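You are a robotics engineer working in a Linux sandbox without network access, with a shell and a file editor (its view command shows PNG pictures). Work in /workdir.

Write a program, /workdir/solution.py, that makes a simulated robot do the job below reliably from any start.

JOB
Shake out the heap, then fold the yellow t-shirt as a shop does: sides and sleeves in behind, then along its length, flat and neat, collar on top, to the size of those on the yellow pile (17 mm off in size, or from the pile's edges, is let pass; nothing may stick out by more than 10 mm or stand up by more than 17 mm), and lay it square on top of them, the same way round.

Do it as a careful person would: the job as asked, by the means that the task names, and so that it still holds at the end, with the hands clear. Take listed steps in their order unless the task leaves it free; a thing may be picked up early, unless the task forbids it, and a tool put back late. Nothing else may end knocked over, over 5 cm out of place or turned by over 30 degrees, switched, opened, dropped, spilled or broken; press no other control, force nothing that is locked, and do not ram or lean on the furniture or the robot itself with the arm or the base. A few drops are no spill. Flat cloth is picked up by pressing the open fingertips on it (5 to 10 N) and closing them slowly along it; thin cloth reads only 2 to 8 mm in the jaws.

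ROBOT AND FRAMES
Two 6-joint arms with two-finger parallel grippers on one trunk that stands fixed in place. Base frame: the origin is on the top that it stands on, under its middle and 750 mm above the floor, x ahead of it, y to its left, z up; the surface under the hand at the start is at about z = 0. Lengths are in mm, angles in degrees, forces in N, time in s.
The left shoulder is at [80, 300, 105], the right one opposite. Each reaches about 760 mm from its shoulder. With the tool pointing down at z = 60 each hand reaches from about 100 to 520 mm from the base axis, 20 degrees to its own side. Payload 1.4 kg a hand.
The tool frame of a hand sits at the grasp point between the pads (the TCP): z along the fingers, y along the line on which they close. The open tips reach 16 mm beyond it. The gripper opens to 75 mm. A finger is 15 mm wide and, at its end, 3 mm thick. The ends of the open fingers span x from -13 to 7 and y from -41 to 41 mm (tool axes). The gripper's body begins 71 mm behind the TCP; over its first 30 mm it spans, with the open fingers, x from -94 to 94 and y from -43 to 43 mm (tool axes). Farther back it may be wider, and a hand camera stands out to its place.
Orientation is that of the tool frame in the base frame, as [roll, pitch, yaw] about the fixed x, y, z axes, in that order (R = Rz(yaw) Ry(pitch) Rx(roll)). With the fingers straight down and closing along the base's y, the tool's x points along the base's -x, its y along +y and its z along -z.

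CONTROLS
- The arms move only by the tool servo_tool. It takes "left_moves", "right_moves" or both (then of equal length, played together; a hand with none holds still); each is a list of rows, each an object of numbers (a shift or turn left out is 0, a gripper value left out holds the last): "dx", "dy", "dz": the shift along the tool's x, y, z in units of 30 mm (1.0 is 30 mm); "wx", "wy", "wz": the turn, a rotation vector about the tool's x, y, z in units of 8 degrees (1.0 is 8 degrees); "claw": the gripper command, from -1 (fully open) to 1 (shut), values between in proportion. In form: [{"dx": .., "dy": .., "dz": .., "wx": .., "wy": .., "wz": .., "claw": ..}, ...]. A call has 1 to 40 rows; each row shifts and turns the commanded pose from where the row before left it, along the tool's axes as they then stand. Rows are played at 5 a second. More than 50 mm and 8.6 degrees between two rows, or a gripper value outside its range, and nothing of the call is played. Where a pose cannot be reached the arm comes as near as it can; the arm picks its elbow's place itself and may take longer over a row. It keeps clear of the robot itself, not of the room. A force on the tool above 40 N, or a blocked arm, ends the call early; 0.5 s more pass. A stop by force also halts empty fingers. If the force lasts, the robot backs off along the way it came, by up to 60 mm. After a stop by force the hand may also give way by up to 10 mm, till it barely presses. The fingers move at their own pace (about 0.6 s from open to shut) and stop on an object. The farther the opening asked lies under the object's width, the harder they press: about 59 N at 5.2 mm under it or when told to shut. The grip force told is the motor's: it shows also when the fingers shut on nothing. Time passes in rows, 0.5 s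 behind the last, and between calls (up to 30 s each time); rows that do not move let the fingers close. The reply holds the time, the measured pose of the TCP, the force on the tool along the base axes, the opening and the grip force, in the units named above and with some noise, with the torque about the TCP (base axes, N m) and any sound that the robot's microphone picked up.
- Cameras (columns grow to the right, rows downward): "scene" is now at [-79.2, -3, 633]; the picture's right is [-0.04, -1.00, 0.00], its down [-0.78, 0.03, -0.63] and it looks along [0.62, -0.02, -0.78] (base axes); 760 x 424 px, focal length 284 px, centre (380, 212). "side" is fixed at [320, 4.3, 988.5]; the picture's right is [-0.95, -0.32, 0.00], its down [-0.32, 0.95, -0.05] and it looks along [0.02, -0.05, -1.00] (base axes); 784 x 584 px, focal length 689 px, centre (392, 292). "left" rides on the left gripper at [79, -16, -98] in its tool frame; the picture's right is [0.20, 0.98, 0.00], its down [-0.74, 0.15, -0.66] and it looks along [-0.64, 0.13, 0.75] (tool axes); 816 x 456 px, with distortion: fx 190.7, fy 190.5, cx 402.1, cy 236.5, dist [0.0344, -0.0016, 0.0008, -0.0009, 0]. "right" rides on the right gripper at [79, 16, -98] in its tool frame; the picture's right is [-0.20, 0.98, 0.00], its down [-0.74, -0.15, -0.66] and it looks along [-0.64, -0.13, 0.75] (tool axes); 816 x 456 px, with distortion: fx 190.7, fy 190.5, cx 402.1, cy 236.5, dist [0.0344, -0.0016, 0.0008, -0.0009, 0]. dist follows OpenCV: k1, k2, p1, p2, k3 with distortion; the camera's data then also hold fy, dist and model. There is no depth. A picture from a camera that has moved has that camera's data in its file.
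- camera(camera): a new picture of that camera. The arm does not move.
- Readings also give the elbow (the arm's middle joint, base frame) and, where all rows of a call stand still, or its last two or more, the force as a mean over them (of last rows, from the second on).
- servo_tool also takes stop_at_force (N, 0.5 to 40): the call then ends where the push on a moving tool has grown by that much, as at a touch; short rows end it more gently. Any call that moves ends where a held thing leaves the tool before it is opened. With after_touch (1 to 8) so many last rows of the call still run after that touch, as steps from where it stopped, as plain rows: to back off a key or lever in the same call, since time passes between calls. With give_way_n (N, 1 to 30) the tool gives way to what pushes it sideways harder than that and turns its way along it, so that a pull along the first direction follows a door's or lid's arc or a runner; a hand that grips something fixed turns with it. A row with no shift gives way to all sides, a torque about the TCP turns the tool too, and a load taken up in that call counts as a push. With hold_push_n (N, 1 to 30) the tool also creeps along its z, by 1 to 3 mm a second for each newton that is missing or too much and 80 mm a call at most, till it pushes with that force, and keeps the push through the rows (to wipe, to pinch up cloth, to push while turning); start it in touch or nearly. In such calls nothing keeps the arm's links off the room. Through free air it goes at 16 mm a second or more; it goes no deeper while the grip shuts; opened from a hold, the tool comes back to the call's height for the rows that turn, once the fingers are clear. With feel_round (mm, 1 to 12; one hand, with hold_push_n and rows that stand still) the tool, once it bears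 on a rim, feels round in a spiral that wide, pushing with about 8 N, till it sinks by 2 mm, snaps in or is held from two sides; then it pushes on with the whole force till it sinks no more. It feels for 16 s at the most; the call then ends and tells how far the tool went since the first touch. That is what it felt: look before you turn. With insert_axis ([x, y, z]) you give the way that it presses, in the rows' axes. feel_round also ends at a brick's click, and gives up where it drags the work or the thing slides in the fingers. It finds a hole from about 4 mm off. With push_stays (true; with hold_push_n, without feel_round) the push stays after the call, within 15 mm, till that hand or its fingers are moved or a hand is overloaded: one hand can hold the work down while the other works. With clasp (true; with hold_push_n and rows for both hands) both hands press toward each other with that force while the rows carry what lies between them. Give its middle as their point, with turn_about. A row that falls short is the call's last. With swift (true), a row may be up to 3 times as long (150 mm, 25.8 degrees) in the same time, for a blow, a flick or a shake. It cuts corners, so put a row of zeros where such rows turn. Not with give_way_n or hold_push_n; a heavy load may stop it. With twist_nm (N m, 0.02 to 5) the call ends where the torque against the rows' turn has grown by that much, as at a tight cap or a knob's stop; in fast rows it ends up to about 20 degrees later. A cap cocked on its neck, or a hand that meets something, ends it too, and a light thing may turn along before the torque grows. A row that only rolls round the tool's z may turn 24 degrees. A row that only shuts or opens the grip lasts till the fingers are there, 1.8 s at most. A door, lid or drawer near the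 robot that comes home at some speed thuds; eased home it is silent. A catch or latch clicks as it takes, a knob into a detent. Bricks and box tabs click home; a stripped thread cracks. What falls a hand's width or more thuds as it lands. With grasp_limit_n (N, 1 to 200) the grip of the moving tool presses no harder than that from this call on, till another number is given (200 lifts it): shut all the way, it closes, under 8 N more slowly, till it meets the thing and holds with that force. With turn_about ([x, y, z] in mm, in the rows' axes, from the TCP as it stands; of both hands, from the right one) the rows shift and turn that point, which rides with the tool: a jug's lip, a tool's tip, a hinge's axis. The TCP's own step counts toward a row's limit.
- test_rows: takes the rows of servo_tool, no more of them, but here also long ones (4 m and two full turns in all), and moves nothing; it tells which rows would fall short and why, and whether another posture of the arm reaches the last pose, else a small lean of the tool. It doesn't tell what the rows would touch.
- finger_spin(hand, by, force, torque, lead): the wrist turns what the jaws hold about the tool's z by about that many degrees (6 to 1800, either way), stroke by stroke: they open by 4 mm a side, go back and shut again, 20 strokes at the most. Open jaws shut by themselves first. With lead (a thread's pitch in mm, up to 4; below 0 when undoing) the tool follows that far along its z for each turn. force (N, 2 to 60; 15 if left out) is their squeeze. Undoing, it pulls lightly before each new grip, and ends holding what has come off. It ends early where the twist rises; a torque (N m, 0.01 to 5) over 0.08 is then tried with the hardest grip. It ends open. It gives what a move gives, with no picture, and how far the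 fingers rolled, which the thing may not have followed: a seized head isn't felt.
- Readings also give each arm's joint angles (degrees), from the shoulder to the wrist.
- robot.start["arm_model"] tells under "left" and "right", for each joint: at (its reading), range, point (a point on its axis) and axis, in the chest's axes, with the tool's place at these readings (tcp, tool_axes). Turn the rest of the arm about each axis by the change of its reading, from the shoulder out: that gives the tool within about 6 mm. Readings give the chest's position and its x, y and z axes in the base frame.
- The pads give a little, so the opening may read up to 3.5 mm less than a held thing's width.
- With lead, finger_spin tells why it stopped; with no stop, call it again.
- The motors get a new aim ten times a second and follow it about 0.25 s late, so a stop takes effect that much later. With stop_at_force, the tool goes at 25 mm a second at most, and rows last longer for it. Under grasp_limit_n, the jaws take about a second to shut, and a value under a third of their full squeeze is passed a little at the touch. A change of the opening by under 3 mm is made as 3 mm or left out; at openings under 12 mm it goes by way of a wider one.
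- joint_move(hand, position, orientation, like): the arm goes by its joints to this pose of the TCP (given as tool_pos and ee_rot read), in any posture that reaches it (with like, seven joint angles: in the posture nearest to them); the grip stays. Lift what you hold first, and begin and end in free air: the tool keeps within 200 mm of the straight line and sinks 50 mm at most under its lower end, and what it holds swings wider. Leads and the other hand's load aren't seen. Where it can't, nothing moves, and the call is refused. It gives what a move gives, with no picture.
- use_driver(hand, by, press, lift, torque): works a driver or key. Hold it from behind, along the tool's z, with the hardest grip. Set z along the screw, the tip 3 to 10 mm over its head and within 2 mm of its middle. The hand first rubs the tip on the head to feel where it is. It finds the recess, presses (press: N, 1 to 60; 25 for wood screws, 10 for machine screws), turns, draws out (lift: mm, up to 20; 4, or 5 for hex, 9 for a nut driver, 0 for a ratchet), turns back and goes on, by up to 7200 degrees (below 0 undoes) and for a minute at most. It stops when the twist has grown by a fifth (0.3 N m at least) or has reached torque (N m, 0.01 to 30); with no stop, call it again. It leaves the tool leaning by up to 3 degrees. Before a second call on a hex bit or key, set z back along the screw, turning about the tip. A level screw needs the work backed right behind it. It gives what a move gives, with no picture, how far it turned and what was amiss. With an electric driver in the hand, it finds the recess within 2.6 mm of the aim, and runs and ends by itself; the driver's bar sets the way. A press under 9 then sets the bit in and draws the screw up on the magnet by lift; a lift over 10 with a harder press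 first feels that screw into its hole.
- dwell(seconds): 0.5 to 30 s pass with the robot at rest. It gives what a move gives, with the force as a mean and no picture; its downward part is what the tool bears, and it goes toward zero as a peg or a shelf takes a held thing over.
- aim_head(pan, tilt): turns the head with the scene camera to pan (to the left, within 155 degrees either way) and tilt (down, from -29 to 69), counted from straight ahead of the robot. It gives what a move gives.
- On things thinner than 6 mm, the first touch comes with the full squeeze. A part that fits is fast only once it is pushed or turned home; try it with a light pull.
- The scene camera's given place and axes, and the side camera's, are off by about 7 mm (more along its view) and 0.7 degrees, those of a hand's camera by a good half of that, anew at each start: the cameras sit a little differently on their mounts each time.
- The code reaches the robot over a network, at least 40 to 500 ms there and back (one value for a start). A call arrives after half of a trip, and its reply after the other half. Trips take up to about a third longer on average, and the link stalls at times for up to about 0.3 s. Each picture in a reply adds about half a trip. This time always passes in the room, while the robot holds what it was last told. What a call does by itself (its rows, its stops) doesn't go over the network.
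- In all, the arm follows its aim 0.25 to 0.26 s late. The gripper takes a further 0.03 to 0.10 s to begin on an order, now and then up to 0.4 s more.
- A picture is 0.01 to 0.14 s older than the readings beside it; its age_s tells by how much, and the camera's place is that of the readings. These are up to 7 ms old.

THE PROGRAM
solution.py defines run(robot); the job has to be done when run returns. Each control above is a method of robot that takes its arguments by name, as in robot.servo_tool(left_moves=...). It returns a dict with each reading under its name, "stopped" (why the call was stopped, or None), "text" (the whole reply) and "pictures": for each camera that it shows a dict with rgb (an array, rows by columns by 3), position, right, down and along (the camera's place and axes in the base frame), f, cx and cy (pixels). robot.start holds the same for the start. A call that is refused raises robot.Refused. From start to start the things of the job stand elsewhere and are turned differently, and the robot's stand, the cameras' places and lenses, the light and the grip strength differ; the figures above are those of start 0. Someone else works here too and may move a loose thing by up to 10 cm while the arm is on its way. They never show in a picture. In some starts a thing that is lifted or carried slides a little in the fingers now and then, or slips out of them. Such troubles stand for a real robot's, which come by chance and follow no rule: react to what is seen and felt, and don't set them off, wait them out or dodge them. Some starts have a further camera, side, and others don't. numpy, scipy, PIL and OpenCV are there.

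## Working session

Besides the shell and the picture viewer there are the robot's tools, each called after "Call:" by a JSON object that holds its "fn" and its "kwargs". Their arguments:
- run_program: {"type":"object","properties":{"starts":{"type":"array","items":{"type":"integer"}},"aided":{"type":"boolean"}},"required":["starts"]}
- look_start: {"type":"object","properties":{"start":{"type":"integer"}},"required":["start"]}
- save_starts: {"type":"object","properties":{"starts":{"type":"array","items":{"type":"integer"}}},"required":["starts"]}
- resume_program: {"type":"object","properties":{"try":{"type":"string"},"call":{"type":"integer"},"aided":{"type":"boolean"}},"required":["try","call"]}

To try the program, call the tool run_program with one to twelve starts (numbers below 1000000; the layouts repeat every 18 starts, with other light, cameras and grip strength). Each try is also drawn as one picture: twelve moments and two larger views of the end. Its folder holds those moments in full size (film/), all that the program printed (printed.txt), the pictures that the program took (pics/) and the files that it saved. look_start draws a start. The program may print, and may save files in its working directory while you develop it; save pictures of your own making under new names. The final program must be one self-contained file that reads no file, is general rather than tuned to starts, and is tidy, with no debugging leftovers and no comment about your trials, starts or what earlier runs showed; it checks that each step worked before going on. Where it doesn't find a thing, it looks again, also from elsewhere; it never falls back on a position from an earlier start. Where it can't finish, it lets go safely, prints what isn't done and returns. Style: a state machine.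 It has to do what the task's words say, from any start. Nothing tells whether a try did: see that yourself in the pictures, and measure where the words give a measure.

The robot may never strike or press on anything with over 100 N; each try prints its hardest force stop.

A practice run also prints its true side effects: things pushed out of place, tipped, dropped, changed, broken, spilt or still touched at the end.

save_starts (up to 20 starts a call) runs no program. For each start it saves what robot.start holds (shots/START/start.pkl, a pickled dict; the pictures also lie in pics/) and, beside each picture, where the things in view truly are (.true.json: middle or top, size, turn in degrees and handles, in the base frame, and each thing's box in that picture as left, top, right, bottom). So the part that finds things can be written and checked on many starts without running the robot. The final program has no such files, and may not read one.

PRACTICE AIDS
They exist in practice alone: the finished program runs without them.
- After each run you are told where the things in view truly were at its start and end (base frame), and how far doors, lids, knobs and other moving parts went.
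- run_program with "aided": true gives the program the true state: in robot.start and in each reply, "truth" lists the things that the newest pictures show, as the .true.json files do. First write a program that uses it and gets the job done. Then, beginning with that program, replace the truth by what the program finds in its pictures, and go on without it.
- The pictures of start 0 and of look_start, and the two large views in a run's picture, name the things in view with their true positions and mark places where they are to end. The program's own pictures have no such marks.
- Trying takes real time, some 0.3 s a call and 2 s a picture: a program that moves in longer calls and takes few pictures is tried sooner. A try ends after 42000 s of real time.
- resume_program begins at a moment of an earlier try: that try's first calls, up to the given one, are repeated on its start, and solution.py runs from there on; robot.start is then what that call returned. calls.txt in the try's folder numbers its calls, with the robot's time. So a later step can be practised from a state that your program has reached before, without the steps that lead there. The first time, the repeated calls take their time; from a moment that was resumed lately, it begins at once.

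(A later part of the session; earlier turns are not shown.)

View /workdir/v/a.png

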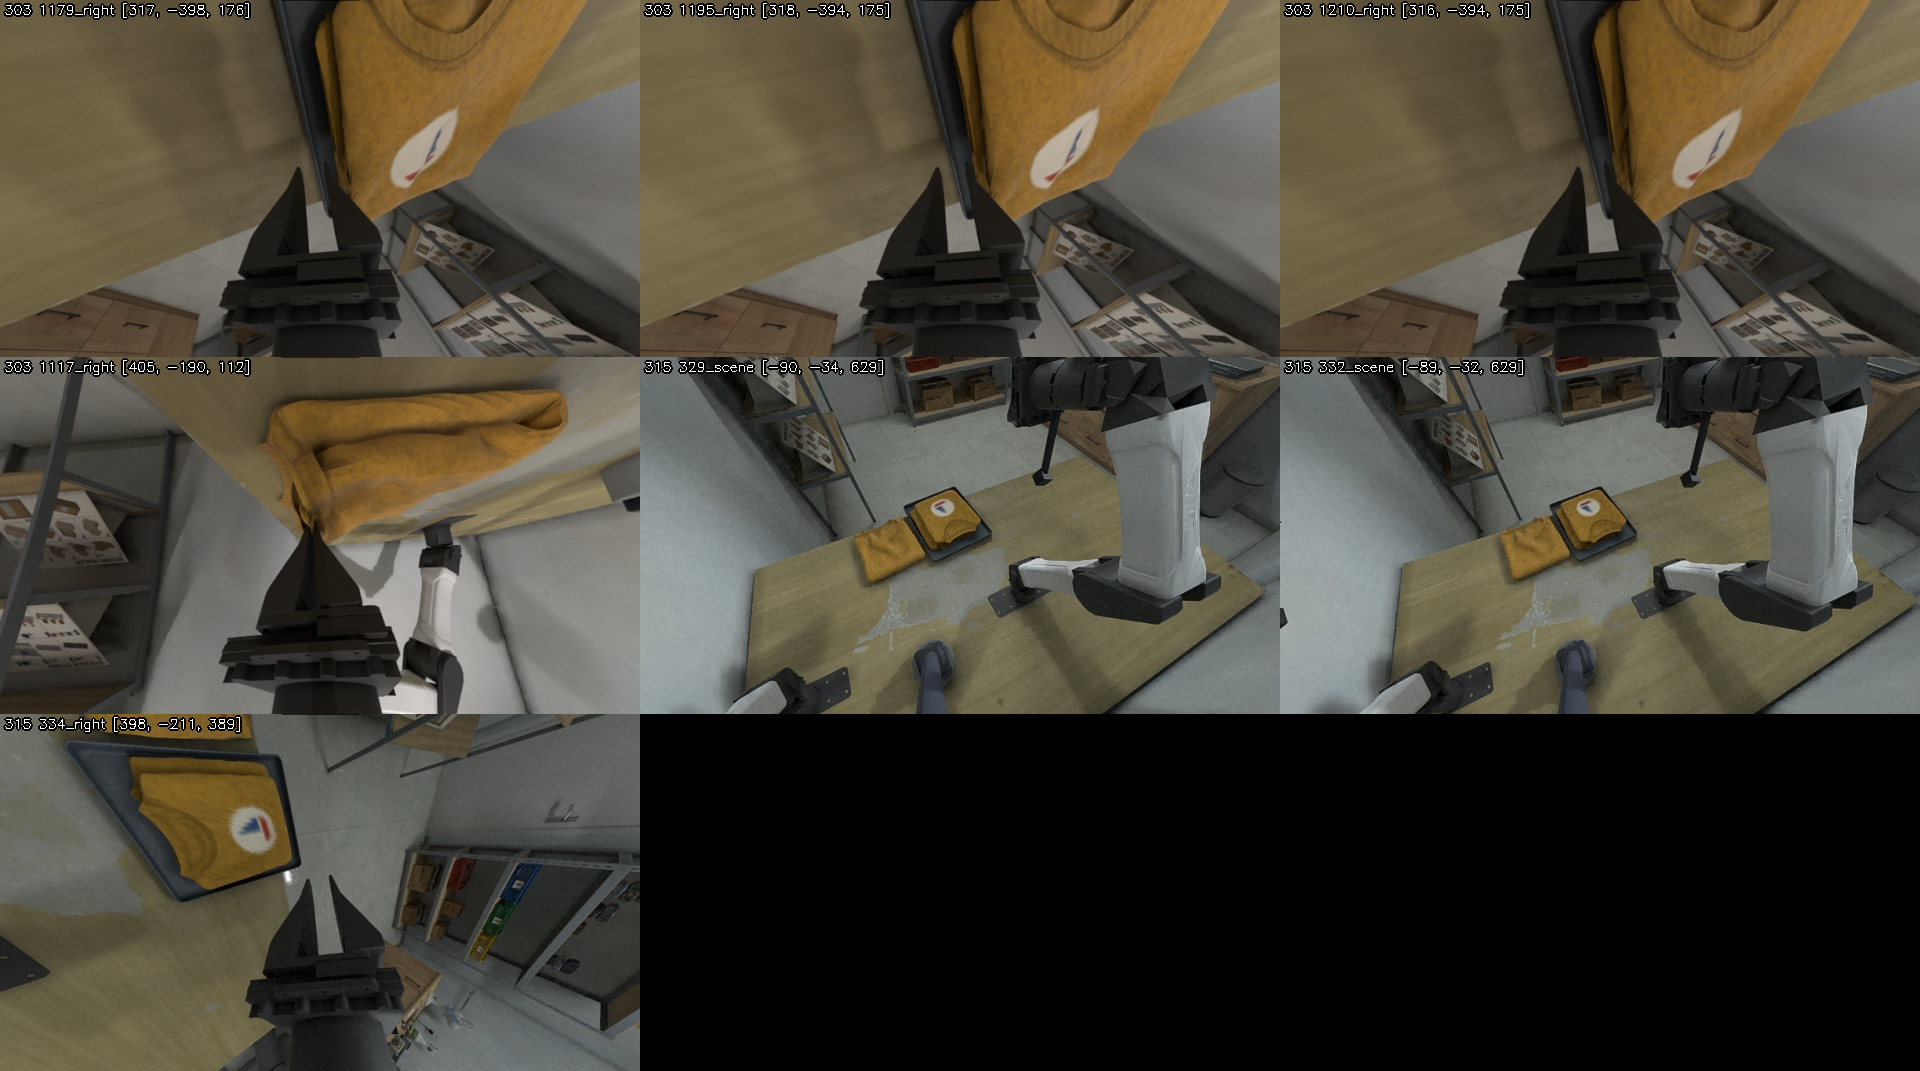

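View /workdir/v/b.png

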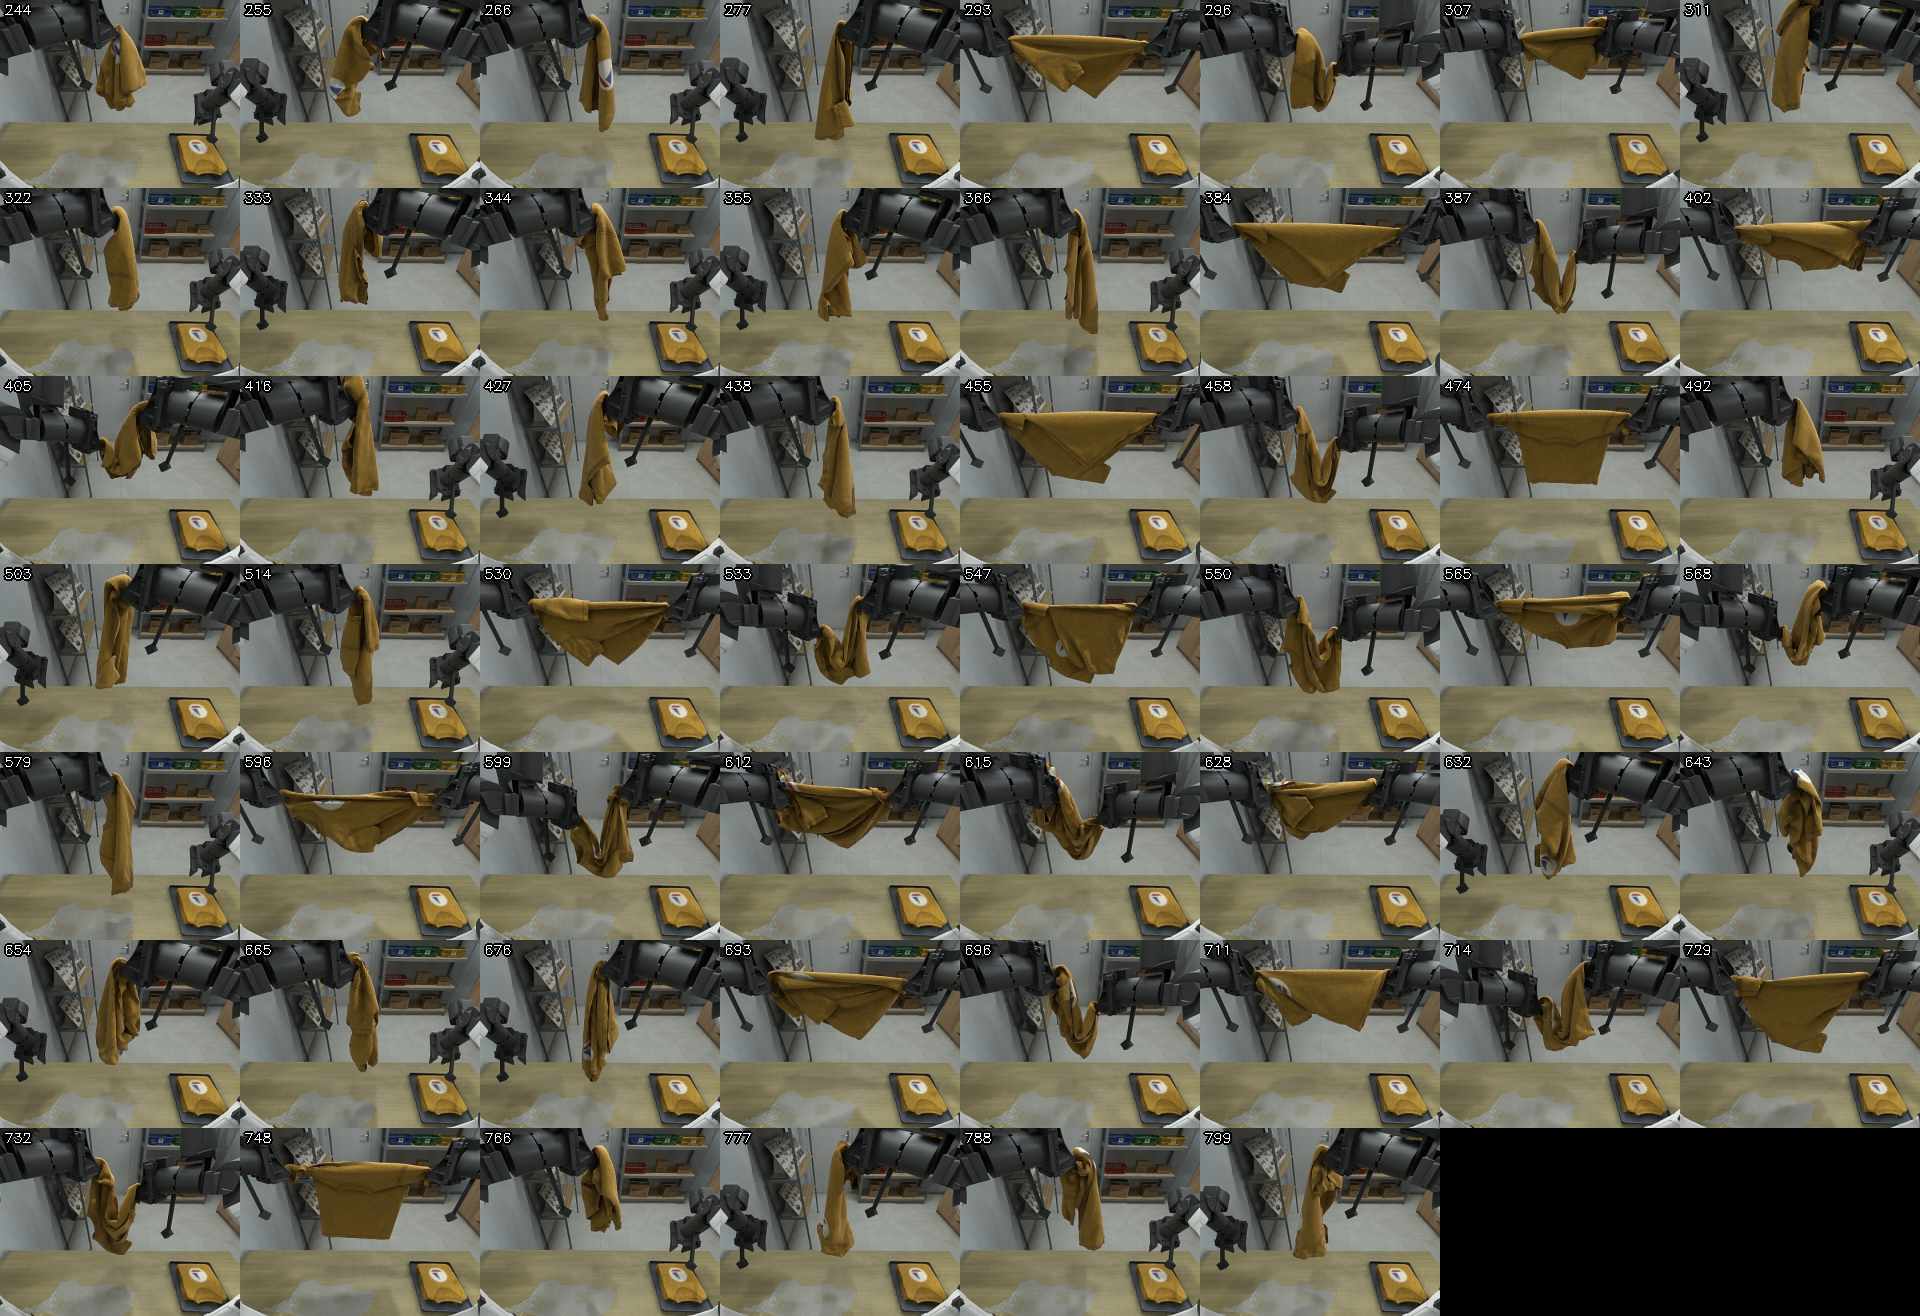

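```bash
cd /workdir && cat src/e_job.py
```

```text
# ------------------------------------------------------------------ the job

PARKED, BESIDE = (310.0, -395.0), (398.0, -215.0)
ROUNDED_EDGES = (6.0, 5.0)
FOLD_ALLOWANCE, SPRING_BACK, TAPER, CUFF = 16.5, 6.0, 0.03, 310.0
# Where the hands aim on the pile, since the shirt hangs askew from them.
LANDING = (-2.0, 5.0)
# Ways to take a corner of the hem, the best first: how far from the hem, the play of the hand's heading, its swing.
CORNER_STANCES = ((0, 20.0, 5), (0, 30.0, 2), (0, 28.0, -3), (20, 25.0, 0), (25, 30.0, -8), (58, 30.0, -12))
# Ways to take the hem of the strip: the hands' twist toward each other, and their forward swing.
HEM_STANCES = ((108, 6.0), (100, 0.0), (100, -10.0))
SCOOP_PITCH, SCOOP_GAP, SCOOP_START, SCOOP_END = 32.0, 64.0, -14.0, 28.0
MOST_REGRIPS, MOST_TROUBLES = 18, 40
LAST_START, TIME_LIMIT = 2400.0, 3200.0
STEPS = ("shaking the heap out", "folding the sides in", "folding the shirt along its length",
         "laying it square on the pile")


def fold_line(u):
    """How far from the shirt's middle a side is to be folded, so far from the hem."""
    return PILE_HALF[1] - SPRING_BACK + TAPER * (u - CUFF)


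class Spoilt(Trouble):
    """The shirt does not lie as a state needs it; it has to be shaken out anew."""


class Job(Skills):
    """The state machine. A state looks, checks what it finds, acts, and returns the next state."""

    def __init__(self, robot):
        super().__init__(robot)
        self.holder, self.regrips = "left", 0
        self.holds_end = self.traded = self.turned = False
        self.half_span, self.drape, self.spreads = 0.0, None, 0
        self.bench = self.hem = self.shirt = self.lean = self.chest = None
        self.sides_open = []
        self.bare = self.on_pile = None
        self.steps_done = 0

    def survey(self):
        """Finds the table's edges, and a frame to fold in, turned no more than it takes to have both cuffs on the table."""
        self.edges = table_edges([self.look(pan, 52) for pan in (45, 0, -45)])
        self.arms.walls = [edge for edge in self.edges if abs(wrap(bearing(edge[0]) - 150)) < 90]
        benches = [Frame((390 + abs(turn), -turn), turn).moved(-390, 0) for turn in (0, -5, 5, -10, 10, -15, 15)]
        self.bench = min(benches, key=lambda bench: max(*self.overhang(bench.place([[400, 235], [400, -235]])), 0))
        return self.park_tray

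    def park_tray(self):
        """Slides the tray out of the room that the spread shirt needs."""
        self.find_pile()
        if self.bench.local(self.pile.box(*TRAY_HALF))[:, 1].max() > -250:
            self.bring_tray(self.bench.moved(*PARKED), 12)
        return self.grab_heap

    # Shaking out

    def find_heap(self):
        for aside in (15, -25, 55):
            try:
                return lying(self.look_at_shirt(54, aside), BASE, (80, 640), (-480, 640), (55.0,), 4.0).core()
            except Trouble:
                continue
        raise Trouble("the heap is not seen")

    def grab(self, hand, place, heights):
        """Shuts a hand on cloth from above, lower each time till it holds some."""
        arms = self.arms
        for z in heights:
            arms.move([Leg({hand: Goal(gap=OPEN_GAP)}), Leg({hand: arms.goal(hand, at(place, z + 70))}),
                       Leg({hand: arms.goal(hand, at(place, z))}, pace=max(z / 2.5, 8)),
                       Leg({hand: Goal(gap=15.0)}, rows=3), Leg({hand: Goal(gap=0.0)})])
            if arms.opening(hand) > TWO_LAYERS:
                return
        raise Trouble("the fingers got no hold of the shirt")

    def grab_heap(self):
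        arms = self.arms
        arms.move([self.rest(high=True)])
        place = self.find_heap()
        hand = "left" if place[1] > -130 else "right"
        arms.move([Leg({hand: arms.goal(hand, at(place, 230.0))}), Leg({hand: Goal(gap=OPEN_GAP)})])
        place = place + lying(self.picture(hand), Frame(place), (-190, 190), (-190, 190), (55.0,), 4.0).core()
        self.grab(hand, place, (76.0, 40.0, 6.0))
        self.holder, self.holds_end, self.regrips = hand, False, 0
        return self.hang

    def dangling(self, hands, u, v, z):
        """A leg for the holder, at v on its own side, and for the other hand next to it."""
        places = {hand: (v, z) if hand == self.holder else (v - 130, max(z - 80, 50)) for hand in hands}
        return Leg({hand: self.arms.goal(hand, BASE.point(u, SIDE[self.holder] * v, z))
                    for hand, (v, z) in places.items()})

    def take_lowest(self, hands, keep):
        """Trails the lowest tip of the hanging shirt on the table, and has the hand that is not the holder take it."""
        side, taker = SIDE[self.holder], OTHER[self.holder]
        length = np.clip(self.arms.tcp(self.holder)[2] - self.look_at_hanging(hands).extent(1)[0], 200, 525)
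        keep = keep and length > (390 if len(hands) == 1 else 225)
        start, end = np.array([250.0, -80.0 if len(hands) == 1 else -10.0]), np.array([425.0, 210.0])
        inward = self.on_table(end * [1, side], 70) * [1, side] - end
        start, end = start + inward * [0.1, 1.2], end + inward
        legs = [self.dangling(hands, *start + share * (end - start), max(length + z, 60))
                for share, z in ((0.0, 25), (0.62, -65), (1.0, -200))]
        letting_go = [hand for hand in hands if hand == taker or not keep]
        if not keep:
            legs.append(self.dangling(hands, *end - [15, 10], 70))
        if letting_go:
            legs += self.release(letting_go, 45) + [self.rest(letting_go)]
        self.arms.move(legs)
        self.take(lambda scene: self.tip_spot(taker, lying(scene, BASE, (120, 480), (-220, 220)), (-1, -0.7 * side)))
        self.holder, self.holds_end, self.traded = taker, True, len(hands) == 2
        return self.stretch if keep else self.hang

    def hang(self):
        """Hangs the shirt from one hand and shakes it. What hangs lowest is a corner of the hem or a cuff."""
        hands, other = [self.holder], OTHER[self.holder]
        self.count_regrip()
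        self.arms.move([Leg(self.shifted(hands, 60 * UP)),
                        Leg({**self.dangling(hands, 330, 40, 220).goals, **self.rest([other]).goals}),
                        self.dangling(hands, 330, 20, 550)])
        self.shake(hands)
        return self.take_lowest(hands, self.holds_end)

    def stretch(self):
        """Pulls the shirt taut between the hands and shakes it."""
        lift = Leg({hand: Goal(by=np.array([0, SIDE[hand] * 25 * (self.arms.pos[OTHER[hand]][2] > 40), 70]))
                    for hand in HANDS if self.arms.pos[hand][2] < 40})
        self.arms.move([lift, self.abreast(380, 130, 240), self.abreast(400, 130, 490)])
        self.half_span = self.tauten(255)
        self.shake(HANDS)
        self.drape = self.look_at_hanging(HANDS)
        return self.choose_regrip

    def count_regrip(self):
        self.regrips += 1
        if self.regrips > MOST_REGRIPS:
            raise Spoilt("the shirt does not come open")

    def choose_regrip(self):
        """Where a whole edge hangs below, both hands take its corners; else the hands take the lowest tip by turns."""
        drape = self.drape
        self.count_regrip()
        self.turned, self.spreads = False, 0
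        if drape.depth > 175 + 3.5 * abs(drape.tilt) and 225 < drape.breadth < 335 and drape.overhang < 45:
            return self.lay_lower_edge
        apex = drape.tip((0, -1), 10.0)[0]
        if not self.traded and drape.depth < 300 and abs(apex) > 40:
            self.holder = "right" if apex > 0 else "left"
        return self.untwist if drape.area < 34000 else self.trade

    def untwist(self):
        """One hand lets go of a shirt that is wound round itself."""
        self.arms.move([Leg({OTHER[self.holder]: Goal(gap=45.0)}, rows=3)])
        return self.hang

    def trade(self):
        """The holder keeps its grip, and the other hand gives up its own for the lowest tip."""
        self.arms.move([self.dangling(HANDS, 350, 65, 520)])
        self.shake(HANDS)
        return self.take_lowest(HANDS, True)

    def lay_lower_edge(self):
        """Levels the lower edge of the hanging shirt and trails it onto the table, so that it points to the robot.

        The rest of the shirt sinks in a loop beyond the hands, which has to stay on the table too."""
        drape, loop = self.drape, np.array([[520.0, 150.0], [520.0, -150.0]])
        half, rise = (self.half_span - 14) * direction(-np.clip(drape.tilt, -30, 30))
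        far, aside = sum(self.on_table(end, 25) - end for end in loop) + [430, 0]
        v, depth = aside + np.clip(-drape.middle, -50, 50), min(0.8 * drape.depth + 82, 420)
        for near in np.arange(max(far - 218, 190), 310, 22):
            way_down = [self.abreast(near + share * (far - near), half, depth + z, v, rise)
                        for share, z in ((0.1, 75), (0.0, 28), (0.46, -18), (1.0, -55), (1.02, -125))]
            if self.arms.plan(way_down[:3])[2] < 0.4:
                break
        log('=   lay from', near, far)
        self.arms.move(way_down[:2] + [Leg({}, rows=3)] + way_down[2:] + [self.abreast(far - 5, min(half, 165), 58, v)]
                       + self.release(HANDS, 40, 80) + [self.rest()])
        self.hem = Frame((far - 130, aside))
        return self.take_hem

    def turn_over(self):
        """Sets the hem down and swings it round, so far that each hand can take the other's corner."""
        def holding(u, v, z, turn):
            frame = Frame((u, v), turn)
            return Leg({hand: Goal(frame.point(0, SIDE[hand] * 138, z), facing(frame, hand, 80 - 25 * SIDE[hand], 0))
                        for hand in HANDS})

        way_down = ((370, 110, 450, -30), (285, 200, 420, -55), (300, 120, 190, -55), (320, 25, 28, -55))
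        swing = [Leg({"left": Goal(BASE.point(u, v, 28), facing(BASE, "left", twist, 0))})
                 for u, v, twist in ((470, -30, 130), (452, -165, 150))]
        self.arms.move([holding(*step) for step in way_down] + self.smooth_off(-75, ["right"])
                       + [self.rest(["right"])])
        self.arms.move(swing + self.smooth_off(-110, ["left"]) + [self.rest()])
        self.hem, self.turned = Frame((330, -110), 66), True
        return self.take_hem

    def hem_corners(self, scene):
        """The spots on the near edge of the cloth, just inside its corners, at which the fingers close across it."""
        shape = lying(scene, self.hem, (-130, 130), (-250, 250))
        left, right = (shape.tip((-1.7, side)) for side in (1, -1))
        turn = bearing(left - right) - 90
        if np.linalg.norm(left - right) < 200 or abs(turn) > 40:
            raise Spoilt("the hem does not lie open")
        frame = self.hem.moved(*(left + right) / 2, turn)
        shape = lying(scene, frame, (-90, 90), (-260, 260))
        wishes = {}
        for hand in HANDS:
            side = SIDE[hand]
            v = shape.edge(1, side, 10, 36)[0]
            u = shape.edge(0, -1, *sorted([v - 30 * side, v - 6 * side]))[0]
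            wishes[hand] = (u + 5, v - 13 * side, -90 * side)
        self.half_span = (wishes["left"][1] - wishes["right"][1]) / 2
        return self.spots(frame, wishes, 34.0)

    def take_hem(self):
        """Shakes the shirt by its near edge, and tells whether that is the hem, with the print toward the robot."""
        self.take(self.hem_corners)
        self.traded = False
        log('=   hem half', I(self.half_span))
        if not 116 < self.half_span < 151:
            return self.stretch
        half = self.half_span = max(self.half_span + 4, 140)
        self.arms.move([Leg(self.shifted(HANDS, 70 * UP)), self.along_hem(BASE, 380, half - 8, 240, 45),
                        self.along_hem(BASE, 420, half, 490, 82)])
        self.shake(HANDS)
        self.drape = self.look_at_hanging(HANDS)
        depths, print_depth = self.drape.depths(), self.drape.print_depth()
        whole = np.median(depths) > (350 if print_depth is None else 332) and min(depths) > 230
        if not whole or (print_depth is not None and print_depth < 180):
            return self.choose_regrip
        return self.turn_over if print_depth is None and not self.turned else self.spread

    def spread(self):
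        """Draws the shirt out over the table's edge, so that it lies face down with its hem toward the robot."""
        bench, half = self.bench, self.half_span
        dip = [self.along_hem(bench, u, half, z, lean)
               for u, z, lean in ((350, 450, 80), (460, 330, 70), (575, 215, 55), (590, 460, 80))]
        draw = [self.along_hem(bench, 590, half, 440, 78, rows=3), self.along_hem(bench, 244, half, 118, 20, 62),
                self.along_hem(bench, 128, half - 2, 24, 20, 48, pace=30)]
        self.arms.move(dip + draw + self.release(HANDS, 24, 70) + [self.rest()])
        self.hem, self.spreads = bench.moved(122, 0), self.spreads + 1
        return self.check_spread

    def check_spread(self):
        """The shirt has to lie face down, open and square to the robot, with both sleeves out."""
        shirt = Spread(self.look_at_shirt(), self.hem)
        reach = min(SIDE[hand] * shirt.shape.tip((0, SIDE[hand]))[1] for hand in HANDS) - shirt.half
        log('=   spread', I([shirt.length, shirt.half, *[SIDE[hand] * shirt.shape.tip((0, SIDE[hand]))[1] for hand in HANDS], shirt.frame.heading]), I(shirt.frame.origin))
        self.turned = shirt.shape.print_area < 1500
        if self.turned and shirt.half < 148:
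            raise Spoilt("the shirt lies in pleats")
        if self.turned and reach > 12 and abs(wrap(shirt.frame.heading - self.bench.heading)) < 7:
            self.shirt, self.sides_open, self.steps_done = shirt.frame, list(HANDS), 1
            return self.fold_side
        if self.spreads > 2:
            raise Spoilt("the shirt does not lie flat")
        return self.take_hem

    # Folding

    def cuff_and_corner(self, scene):
        """The spots on the side that is to be turned in next: at the top of its cuff, and at its corner of the hem.

        The hands lean so that their outer fingers, which get under the edge, are the lower ones."""
        at_cuff, shirt = self.sides_open[0], self.shirt
        at_hem, side = OTHER[at_cuff], SIDE[at_cuff]
        shape = lying(scene, shirt, (-40, 500), (-290, 290))
        border = shape.border(1, side, 220, 420)
        border = border[self.overhang(shirt.place(border)) < -12]
        if not len(border):
            raise Spoilt("the sleeve does not lie on the table")
        top = border[np.argmax(border @ [0.6, side]), 0]
        u, v = border[np.argmin(abs(border[:, 0] - top + 19 + 14 * self.misses))]
        log('=   cuff', I([u, v]))

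        def option(farther, play, swing):
            near = max(22.0, 150 - shirt.place([0, 150 * side])[0]) + farther
            corner = shape.edge(1, side, near - 12, near + 18)[0]
            swings = {at_cuff: 2 * direction(shirt.heading - 90 * side),
                      at_hem: -swing * radial(at_hem, shirt.place([near, corner]))}
< truncated lines 284-327 >
...(self, scene):
        """The spots on the hem of the strip, in the middle of the sides that are turned in on it."""
        strip = Spread(scene, self.shirt, 8.0)
        log('=   strip', I([strip.length, strip.half, strip.frame.heading]), I(strip.frame.origin), [I([strip.shape.edge(1, side, u, u + 50)[0] for side in (1, -1)]) for u in (10, 110, 210, 320)])
        misfit = np.array([strip.shape.width(u, u + 50) for u in (110, 210, 320)]) + 2 * (SPRING_BACK - PILE_HALF[1])
        if misfit.max() > 22 or misfit.min() < -30 or misfit[1:].mean() < -15:
            raise Spoilt("the sides are not folded in as they should be")
        self.shirt, self.chest, self.steps_done = strip.frame, strip.shape.width(245, 295), 2
        heading, places = strip.frame.heading, {}
        for hand, v in self.inside_edges(strip.shape, 14, 50, 20.0, 42.0).items():
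            places[hand] = strip.frame.place([strip.shape.edge(0, -1, *sorted([v - 24 * SIDE[hand], v]))[0] + 10, v])

        def option(twist, forward):
            atts = {hand: attitude(heading - twist * side, self.lean + 2) + attitude(0.0, forward, heading)
                    for hand, side in SIDE.items()}
            return {hand: Spot(places[hand], atts[hand], 38.0, (4.0, 10.0)) for hand in HANDS}

        return self.roomiest(option(*stance) for stance in HEM_STANCES)

    def shoulder_corner(self, hand, frame, guess):
        """Where the shoulder end and the side edge of the strip lie, as a hand that is over them sees it."""
        side = SIDE[hand]
        shape = lying(self.picture(hand), frame, (guess - 130, guess + 100), sorted([10 * side, 160 * side]),
                      (7.0 + self.level[hand],))
        v = shape.edge(1, side, guess - 110, guess - 60)[0]
        return np.array([shape.edge(0, 1, *sorted([v - 45 * side, v - 15 * side]))[0], v])

    def fold_length(self):
        """Lays the hem, with the sides that are turned in on it, on the shoulders, and creases the side edges."""
        spots, arms = self.take(self.hem_ends, FOUR_LAYERS), self.arms
        frames = {hand: Frame(self.shirt.origin + self.offset[hand], self.shirt.heading) for hand in HANDS}
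        across = {hand: frames[hand].local(arms.tcp(hand))[1] + 3 * SIDE[hand] for hand in HANDS}
        atts = {hand: facing(self.shirt, hand, 97, 0, self.lean) for hand in HANDS}
        end, skew, shift, wider = 350.0, 0.0, 0.0, 0.0

        def carried(u, z, atts=atts):
            places = {hand: (u + side * skew, across[hand] + shift + side * wider) for hand, side in SIDE.items()}
            return Leg({hand: Goal(frames[hand].point(*places[hand], z + self.level[hand]), atts[hand])
                        for hand in HANDS}, pace=35)

        legs = [carried(16, 60, {hand: spots[hand].att for hand in HANDS}), carried(28, 140), carried(42, 212),
                carried(130, 208), carried(200, 165), carried(247, 120)]
        for way_on in (((-52, 100), (-24, 72)), ((0, 46),)):
            arms.move(legs)
            self.check_grip(HANDS)
            self.side()
            corners = np.array([self.shoulder_corner(hand, frames[hand], end) for hand in HANDS])
            log('=   corners', I(corners), 'across', I(list(across.values())))
            end, shift = np.clip(corners[:, 0].mean() - 15, 280, 400), np.clip(corners[:, 1].mean(), -22, 22)
            skew = np.clip(0.3 * (corners[0, 0] - corners[1, 0]), -7, 7)
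            wider = np.clip((corners[0, 1] - corners[1, 1] - self.chest) / 2 - 2, 0, 6)
            legs = [carried(end + u, z) for u, z in way_on]
        arms.move(legs + self.smooth_off(self.shirt.heading))
        creases = {hand: frames[hand].place([(end - u, across[hand] + shift + side * (wider + 10 + TAPER * u))
                                             for u in (45, 22, 115, 92)]) for hand, side in SIDE.items()}
        self.pat(creases, dict(arms.att), 6.0)
        self.shirt = self.shirt.moved(end - 80, 0, 180)
        return self.flatten

    def flatten(self):
        """Pats the folded shirt flat, from its middle to its open end."""
        frame = self.shirt = Folded(self.look_at_shirt(), self.shirt, (4.0, 16.0)).frame
        rows = [[frame.place([u, side * v]) for v in (-45, 45)] for u, side in ((35, 1), (-8, -1), (-50, 1), (-90, -1))]
        self.pat_flat(np.concatenate(rows), frame.heading + 200, 9.0)
        return self.check_folded

    def check_folded(self):
        """The folded shirt has to be of the pile's size, with straight sides."""
        folded = Folded(self.look_at_shirt(), self.shirt, (4.0, 16.0))
        misfit = np.array([folded.length, folded.width]) + ROUNDED_EDGES - 2 * PILE_HALF
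        bulge = max(folded.shape.bulge(1, side, -75, 75) for side in (1, -1))
        log('=   bundle', I([folded.length, folded.width, folded.frame.heading]), I(folded.frame.origin), 'misfit', I(misfit), 'bulge', I(bulge))
        if (abs(misfit) > [26, 16]).any() or bulge > 11:
            raise Spoilt("the folded shirt is not neat or not of the pile's size")
        self.shirt, self.steps_done = folded.frame, 3
        return self.fetch_tray

    # Stacking

    def fetch_tray(self):
        """Slides the tray next to the folded shirt, where both hands reach the pile."""
        self.find_pile()
        edge = self.shirt.box(*PILE_HALF)[:, 1].min()
        self.bring_tray(Frame((BESIDE[0], min(BESIDE[1], edge - 10 - TRAY_HALF[1]))), 7)
        return self.sight_pile

    def feel_pile(self, hand, bare):
        """Sets a hand's shut fingertips on the bare pile, where the head sees them; keeps that hand's offset there."""
        arms, side, grid = self.arms, SIDE[hand], raster((-70.0, 105.0), (-82.0, 82.0), 1.0)
        place, points = self.pile.place([10, 52 * side]), raised(self.pile.place(grid), PILE_TOP)
        att = arms.leaned_clear(hand, at(place, PILE_TOP + 50), pitched(self.pile, hand, 30, 4), radial(hand, place))
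        spots = {hand: Spot(place, att, 0.0, floor=PILE_TOP, scoop=np.zeros(3))}
        for _ in range(3):
            arms.move([self.over(spots, HOVER + 45, False, free=True)])
            self.press(spots)
            view, corner = self.picture("scene"), arms.tcp(hand) + arms.frame(hand) @ [6, 0, TIP]
            arms.move([Leg(self.shifted(spots, 70 * UP))])
            finger = pieces(view.sample(view.light, points) < 0.48 * bare.sample(bare.light, points), 60)
            if not finger:
                raise Trouble("the fingertips are not seen on the pile")
            offset = corner[:2] - self.pile.place(Shape(finger[0], grid).tip((-1, -0.4 * side), 2.0))
            log('=   felt', hand, I(offset), I(self.level[hand]))
            hidden = np.linalg.norm(offset) > 38
            before, self.offset[hand] = self.offset[hand], np.zeros(2) if hidden else offset
            if np.linalg.norm(self.offset[hand] - before) < 17:
                break
        arms.move([self.rest(spots)])

    def sight_pile(self):
        """Looks at the bare pile from above, and has each hand learn where it reads the pile's top."""
        scene, on_table = self.find_pile(), (self.offset, self.level)
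        self.bare = Folded(self.look_from_above(), self.pile, (PILE_TOP - 13,))
        self.offset, self.level = dict.fromkeys(HANDS, np.zeros(2)), dict.fromkeys(HANDS, 0.0)
        for hand in HANDS[::-1]:
            self.feel_pile(hand, scene)
        self.on_pile, (self.offset, self.level) = (self.offset, self.level), on_table
        return self.stack

    def fold_ends(self, scene):
        """The spots from which one finger scoops the fold up against the other, which comes down behind it."""
        self.shirt = Folded(scene, self.shirt, (4.0, 16.0)).frame
        frame, spots = self.shirt.moved(0, 0, 180), {}
        shape = lying(scene, frame, (-170, 170), (-150, 150), (5.0, 14.0))
        ahead, down = direction(SCOOP_PITCH)
        scoop = at((SCOOP_END - SCOOP_START - ahead * SCOOP_GAP / 2) * direction(frame.heading),
                   -down * (SCOOP_GAP / 2 - 10))
        for hand, v in self.inside_edges(shape, -85, -45, 24.0, 32.0).items():
            nose = shape.edge(0, -1, *sorted([v - 20 * SIDE[hand], v + 5 * SIDE[hand]]))[0]
            place = frame.place([nose + SCOOP_START + ahead * SCOOP_GAP / 2 - down * TIP, v])
            spots[hand] = Spot(place, pitched(frame, hand, self.lean, SCOOP_PITCH), SCOOP_GAP, (5.0, 14.0), 0.0,
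                               frame.place([nose + 10, v + 8 * SIDE[hand]]), scoop)
            log('=   fold end', I([nose, v]))
        return spots

    def stack(self):
        """Lifts the shirt by its fold, and draws it onto the pile from the collar's end, face up."""
        arms, half = self.arms, PILE_HALF[0]
        self.take(self.fold_ends, EIGHT_LAYERS)
        shirt = self.shirt.moved(0, 0, 180)
        across = {hand: shirt.local(arms.tcp(hand)[:2] - self.offset[hand])[1] + 3 * SIDE[hand] for hand in HANDS}
        log('=   across', I(list(across.values())))

        def holding(frame, u, z, pitch, pace=35):
            return Leg({hand: Goal(frame.point(u, across[hand], z) + at(self.offset[hand], self.level[hand]),
                                   pitched(frame, hand, self.lean, pitch)) for hand in HANDS}, pace=pace)

        lift = [holding(shirt, *step) for step in ((-80, 55, 30, 25), (-10, 165, 30), (15, 275, 39))]
        self.offset, self.level = self.on_pile
        pile = self.pile.moved(*LANDING)
        near = max(-half - 20, 246 - pile.place([0, across["right"]])[0] - self.offset["right"][0])
        arms.move(lift + [holding(pile, near, 275, 39, 28)])
        self.check_grip(HANDS)
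        self.side()
        way_down = ((near + 5, 245, 35, 18), (-half + 30, 220, 32, 25), (-half + 88, 180, 27, 30),
                    (-half + 148, 122, 16, 30), (half - 44, 82, 12, 15))
        arms.move([holding(pile, *step) for step in way_down])
        self.check_grip(HANDS)
        log('=   laid', self.look(bearing(self.pile.origin + [80, 0]), 54) and self.top())
        arms.move(self.smooth_off(pile.heading, gap=48.0) + [self.rest()])
        return self.flatten_stack

    def flatten_stack(self):
        """Pats the shirt flat on the pile."""
        log('=   top', self.top())
        places = ((85, 0), (85, 55), (85, -55), (35, -45), (35, 45), (-15, 45), (-15, -45), (-65, -50), (-65, 50),
                  (100, 55), (100, 0), (100, -55), (60, -45), (60, 45))
        self.pat_flat(self.pile.place(places), self.pile.heading + 10, PILE_TOP + 11)
        log('=   top', self.top())
        self.arms.move([self.rest(high=True)])
        return self.check_stack

    def check_stack(self):
        """Seen from above, the shirt has to lie face up, with its edges over those of the pile."""
        bare = self.bare
        shape = lying(self.look_from_above(), bare.frame, (-170, 170), (-150, 150), (PILE_TOP + 12,), 1.5)
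        self.arms.move([self.rest(high=True)])
        if shape.print_area < 0.6 * bare.shape.print_area:
            raise Spoilt("the shirt does not lie face up")
        half = (np.array([bare.length, bare.width]) + ROUNDED_EDGES) / 2

        def beyond(axis, sign, low, high):
            return np.percentile(sign * shape.border(axis, sign, low, high)[:, axis], 90) - half[axis]

        over = np.array([[beyond(0, sign, -75, 75) for sign in (1, -1)], [beyond(1, sign, -100, 105) for sign in (1, -1)]])
        bulge = max(shape.bulge(1, 1, -75, 75), shape.bulge(1, -1, -75, 75), shape.bulge(0, 1, -60, 60))
        ahead, aside = shape.marks.mean(0) - bare.shape.marks.mean(0)
        log('=   stacked', 'bare', I([bare.length, bare.width]), 'print', I([ahead, aside]), 'over', I(over), 'bulge', I(bulge))
        log('=   truly', self.top())
        if over.max() > 15 or over.sum(1).max() > 21 or bulge > 10 or not -33 < ahead < 12 or abs(aside) > 24:
            raise Spoilt("the shirt does not lie square on the pile")
        self.steps_done = 4
        return self.return_tray

    def return_tray(self):
        """Slides the tray back to where it stood."""
        if self.home is not None:
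            top = STACK_TOP if self.steps_done == len(STEPS) else PILE_TOP
            self.find_pile(top)
            self.bring_tray(self.home, 12, top)
            self.home = None
        return None

    # Starting over

    def clear_pile(self):
        """Lifts the shirt away from the tray or off the pile, and lets it down on the table."""
        self.arms.move([self.rest(high=True)])
        try:
            beside = lying(self.look_at_shirt(), self.pile, (-400, 400), (-400, 500), (15.0,), 4.0, 9000)
            place, heights = self.pile.place(beside.core()), (30.0, 6.0)
        except Trouble:
            place, heights = self.pile.origin, (PILE_TOP + 12, PILE_TOP + 2)
        hand = "left" if place[1] > -60 else "right"
        self.grab(hand, place, heights)
        self.arms.move([Leg({hand: self.arms.goal(hand, at(place, 300))})])
        self.let_go()
        return self.park_tray

    # Running

    def recover(self, state, trouble, failures):
        """The state to go on from after a trouble."""
        print(f"{state.__name__}: {trouble}")
        shaking = state in (self.hang, self.stretch, self.trade, self.lay_lower_edge, self.turn_over, self.take_hem,
                            self.spread)
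        holding = self.holding_hands()
        if shaking and state != self.hang and len(holding) == 1 and not isinstance(trouble, Spoilt):
            self.holder = holding[0]
            return self.untwist
        self.let_go()
        if shaking and not isinstance(trouble, Spoilt):
            return self.park_tray
        if failures % 3 and state not in (self.fold_length, self.stack) and not isinstance(trouble, Spoilt):
            return self.take_hem if state == self.fold_side else state
        if state in (self.survey, self.return_tray):
            return None
        self.steps_done = 0
        if self.pile is None or failures > 5 or self.arms.reading["t"] > LAST_START:
            return self.return_tray
        on_tray = state in (self.park_tray, self.fetch_tray, self.sight_pile, self.stack, self.flatten_stack,
                            self.check_stack)
        return self.clear_pile if on_tray else self.park_tray

    def run(self):
        state, troubles = self.survey, []
        while state is not None and len(troubles) < MOST_TROUBLES and self.arms.reading["t"] < TIME_LIMIT:
            try:
                state = self.step(state)
            except (Trouble, self.robot.Refused) as trouble:
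                troubles.append(state)
                state = self.recover(state, trouble, troubles.count(state))
        if state is not None:
            self.let_go()
        undone = STEPS[self.steps_done:] + ("putting the tray back",) * (self.home is not None)
        print("not done: " + ", ".join(undone) if undone else "done: the shirt lies folded on the pile")

    def step(self, state):
        return state()
```

```bash
cd /workdir && sed -n 280,330p src/e_job.py
```

```text
            corner = shape.edge(1, side, near - 12, near + 18)[0]
            swings = {at_cuff: 2 * direction(shirt.heading - 90 * side),
                      at_hem: -swing * radial(at_hem, shirt.place([near, corner]))}
            return self.spots(shirt, {at_cuff: (u, v - 8 * side, 0.0), at_hem: (near, corner - 6 * side, 0.0)},
                              30.0, play, swings)

        return self.roomiest(option(*stance) for stance in CORNER_STANCES)

    def side_excess(self, side):
        """How far the fold of a side that is turned in lies outside its line: along the sleeve, and along the body."""
        view = self.look_at_shirt()
        grid = raster((20.0, 405.0), (0.0, 170.0), 1.0) * [1, side]
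        reach = (side * grid[..., 1] * view.shows(view.cloth, raised(self.shirt.place(grid), 8.0))).max(1)
        u = grid[:, 0, 0]
        excess = reach - fold_line(u)
        log('=   side', side, I(excess[::20]))
        return np.array([np.percentile(excess[stretch], 75) for stretch in (u > 240, u < 170)])

    def fold_side(self):
        """Turns one side in, by its cuff and its corner of the hem together, and draws it on till its fold is in line."""
        at_cuff, ends = self.sides_open[0], {}
        side, hands = SIDE[at_cuff], (at_cuff, OTHER[at_cuff])
        ahead, outward = direction(self.shirt.heading), side * direction(self.shirt.heading + 90)
        for hand, spot in self.take(self.cuff_and_corner).items():
            u, v = self.shirt.local(spot.xy)
            flap = side * v - fold_line(u) - FOLD_ALLOWANCE
            place = self.shirt.place([u - 3 * (hand == at_cuff), v - 2 * side * flap])
            ends[hand] = at(place + self.offset[hand], 28.0), spot.att + at(18 * outward, 0.0)
        self.arms.move(self.arcs(ends, 0.92))
        self.check_grip(HANDS)
        drawn, pulls = np.zeros(2), (at(-1.8 * outward - 0.7 * ahead, 0.0), at(-1.6 * outward, 0.0))
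        while (excess := np.clip(self.side_excess(side), 0, np.minimum([22, 14] - drawn, 10))).max() > 2.5:
            self.arms.move([Leg({hand: Goal(by=by * pull) for hand, by, pull in zip(hands, excess, pulls)}, pace=20)])
            drawn += excess
        self.arms.move(self.smooth_off(bearing(-outward)) + [Leg(self.shifted([at_cuff], at(50 * ahead, 40.0)))]
                       + [self.rest([hand]) for hand in hands])
        self.sides_open.pop(0)
        return self.fold_side if self.sides_open else self.fold_length

    def inside_edges(self, shape, low, high, inset, most_lean):
        """The places across a shape, so far inside its side edges, for two hands that face each other; sets their lean."""
        across = {hand: side * max(side * shape.edge(1, side, low, high)[0] - inset, 60) for hand, side in SIDE.items()}
        apart = across["left"] - across["right"] + min(self.offset["left"][1] - self.offset["right"][1], 0)
        self.lean = np.clip(30 + 0.7 * (68 - apart / 2), 26, most_lean)
        return {hand: v + SIDE[hand] * max(55 - apart / 2, 0) for hand, v in across.items()}

    def hem_ends(self, scene):
        """The spots on the hem of the strip, in the middle of the sides that are turned in on it."""
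        strip = Spread(scene, self.shirt, 8.0)
        log('=   strip', I([strip.length, strip.half, strip.frame.heading]), I(strip.frame.origin), [I([strip.shape.edge(1, side, u, u + 50)[0] for side in (1, -1)]) for u in (10, 110, 210, 320)])
        misfit = np.array([strip.shape.width(u, u + 50) for u in (110, 210, 320)]) + 2 * (SPRING_BACK - PILE_HALF[1])
```

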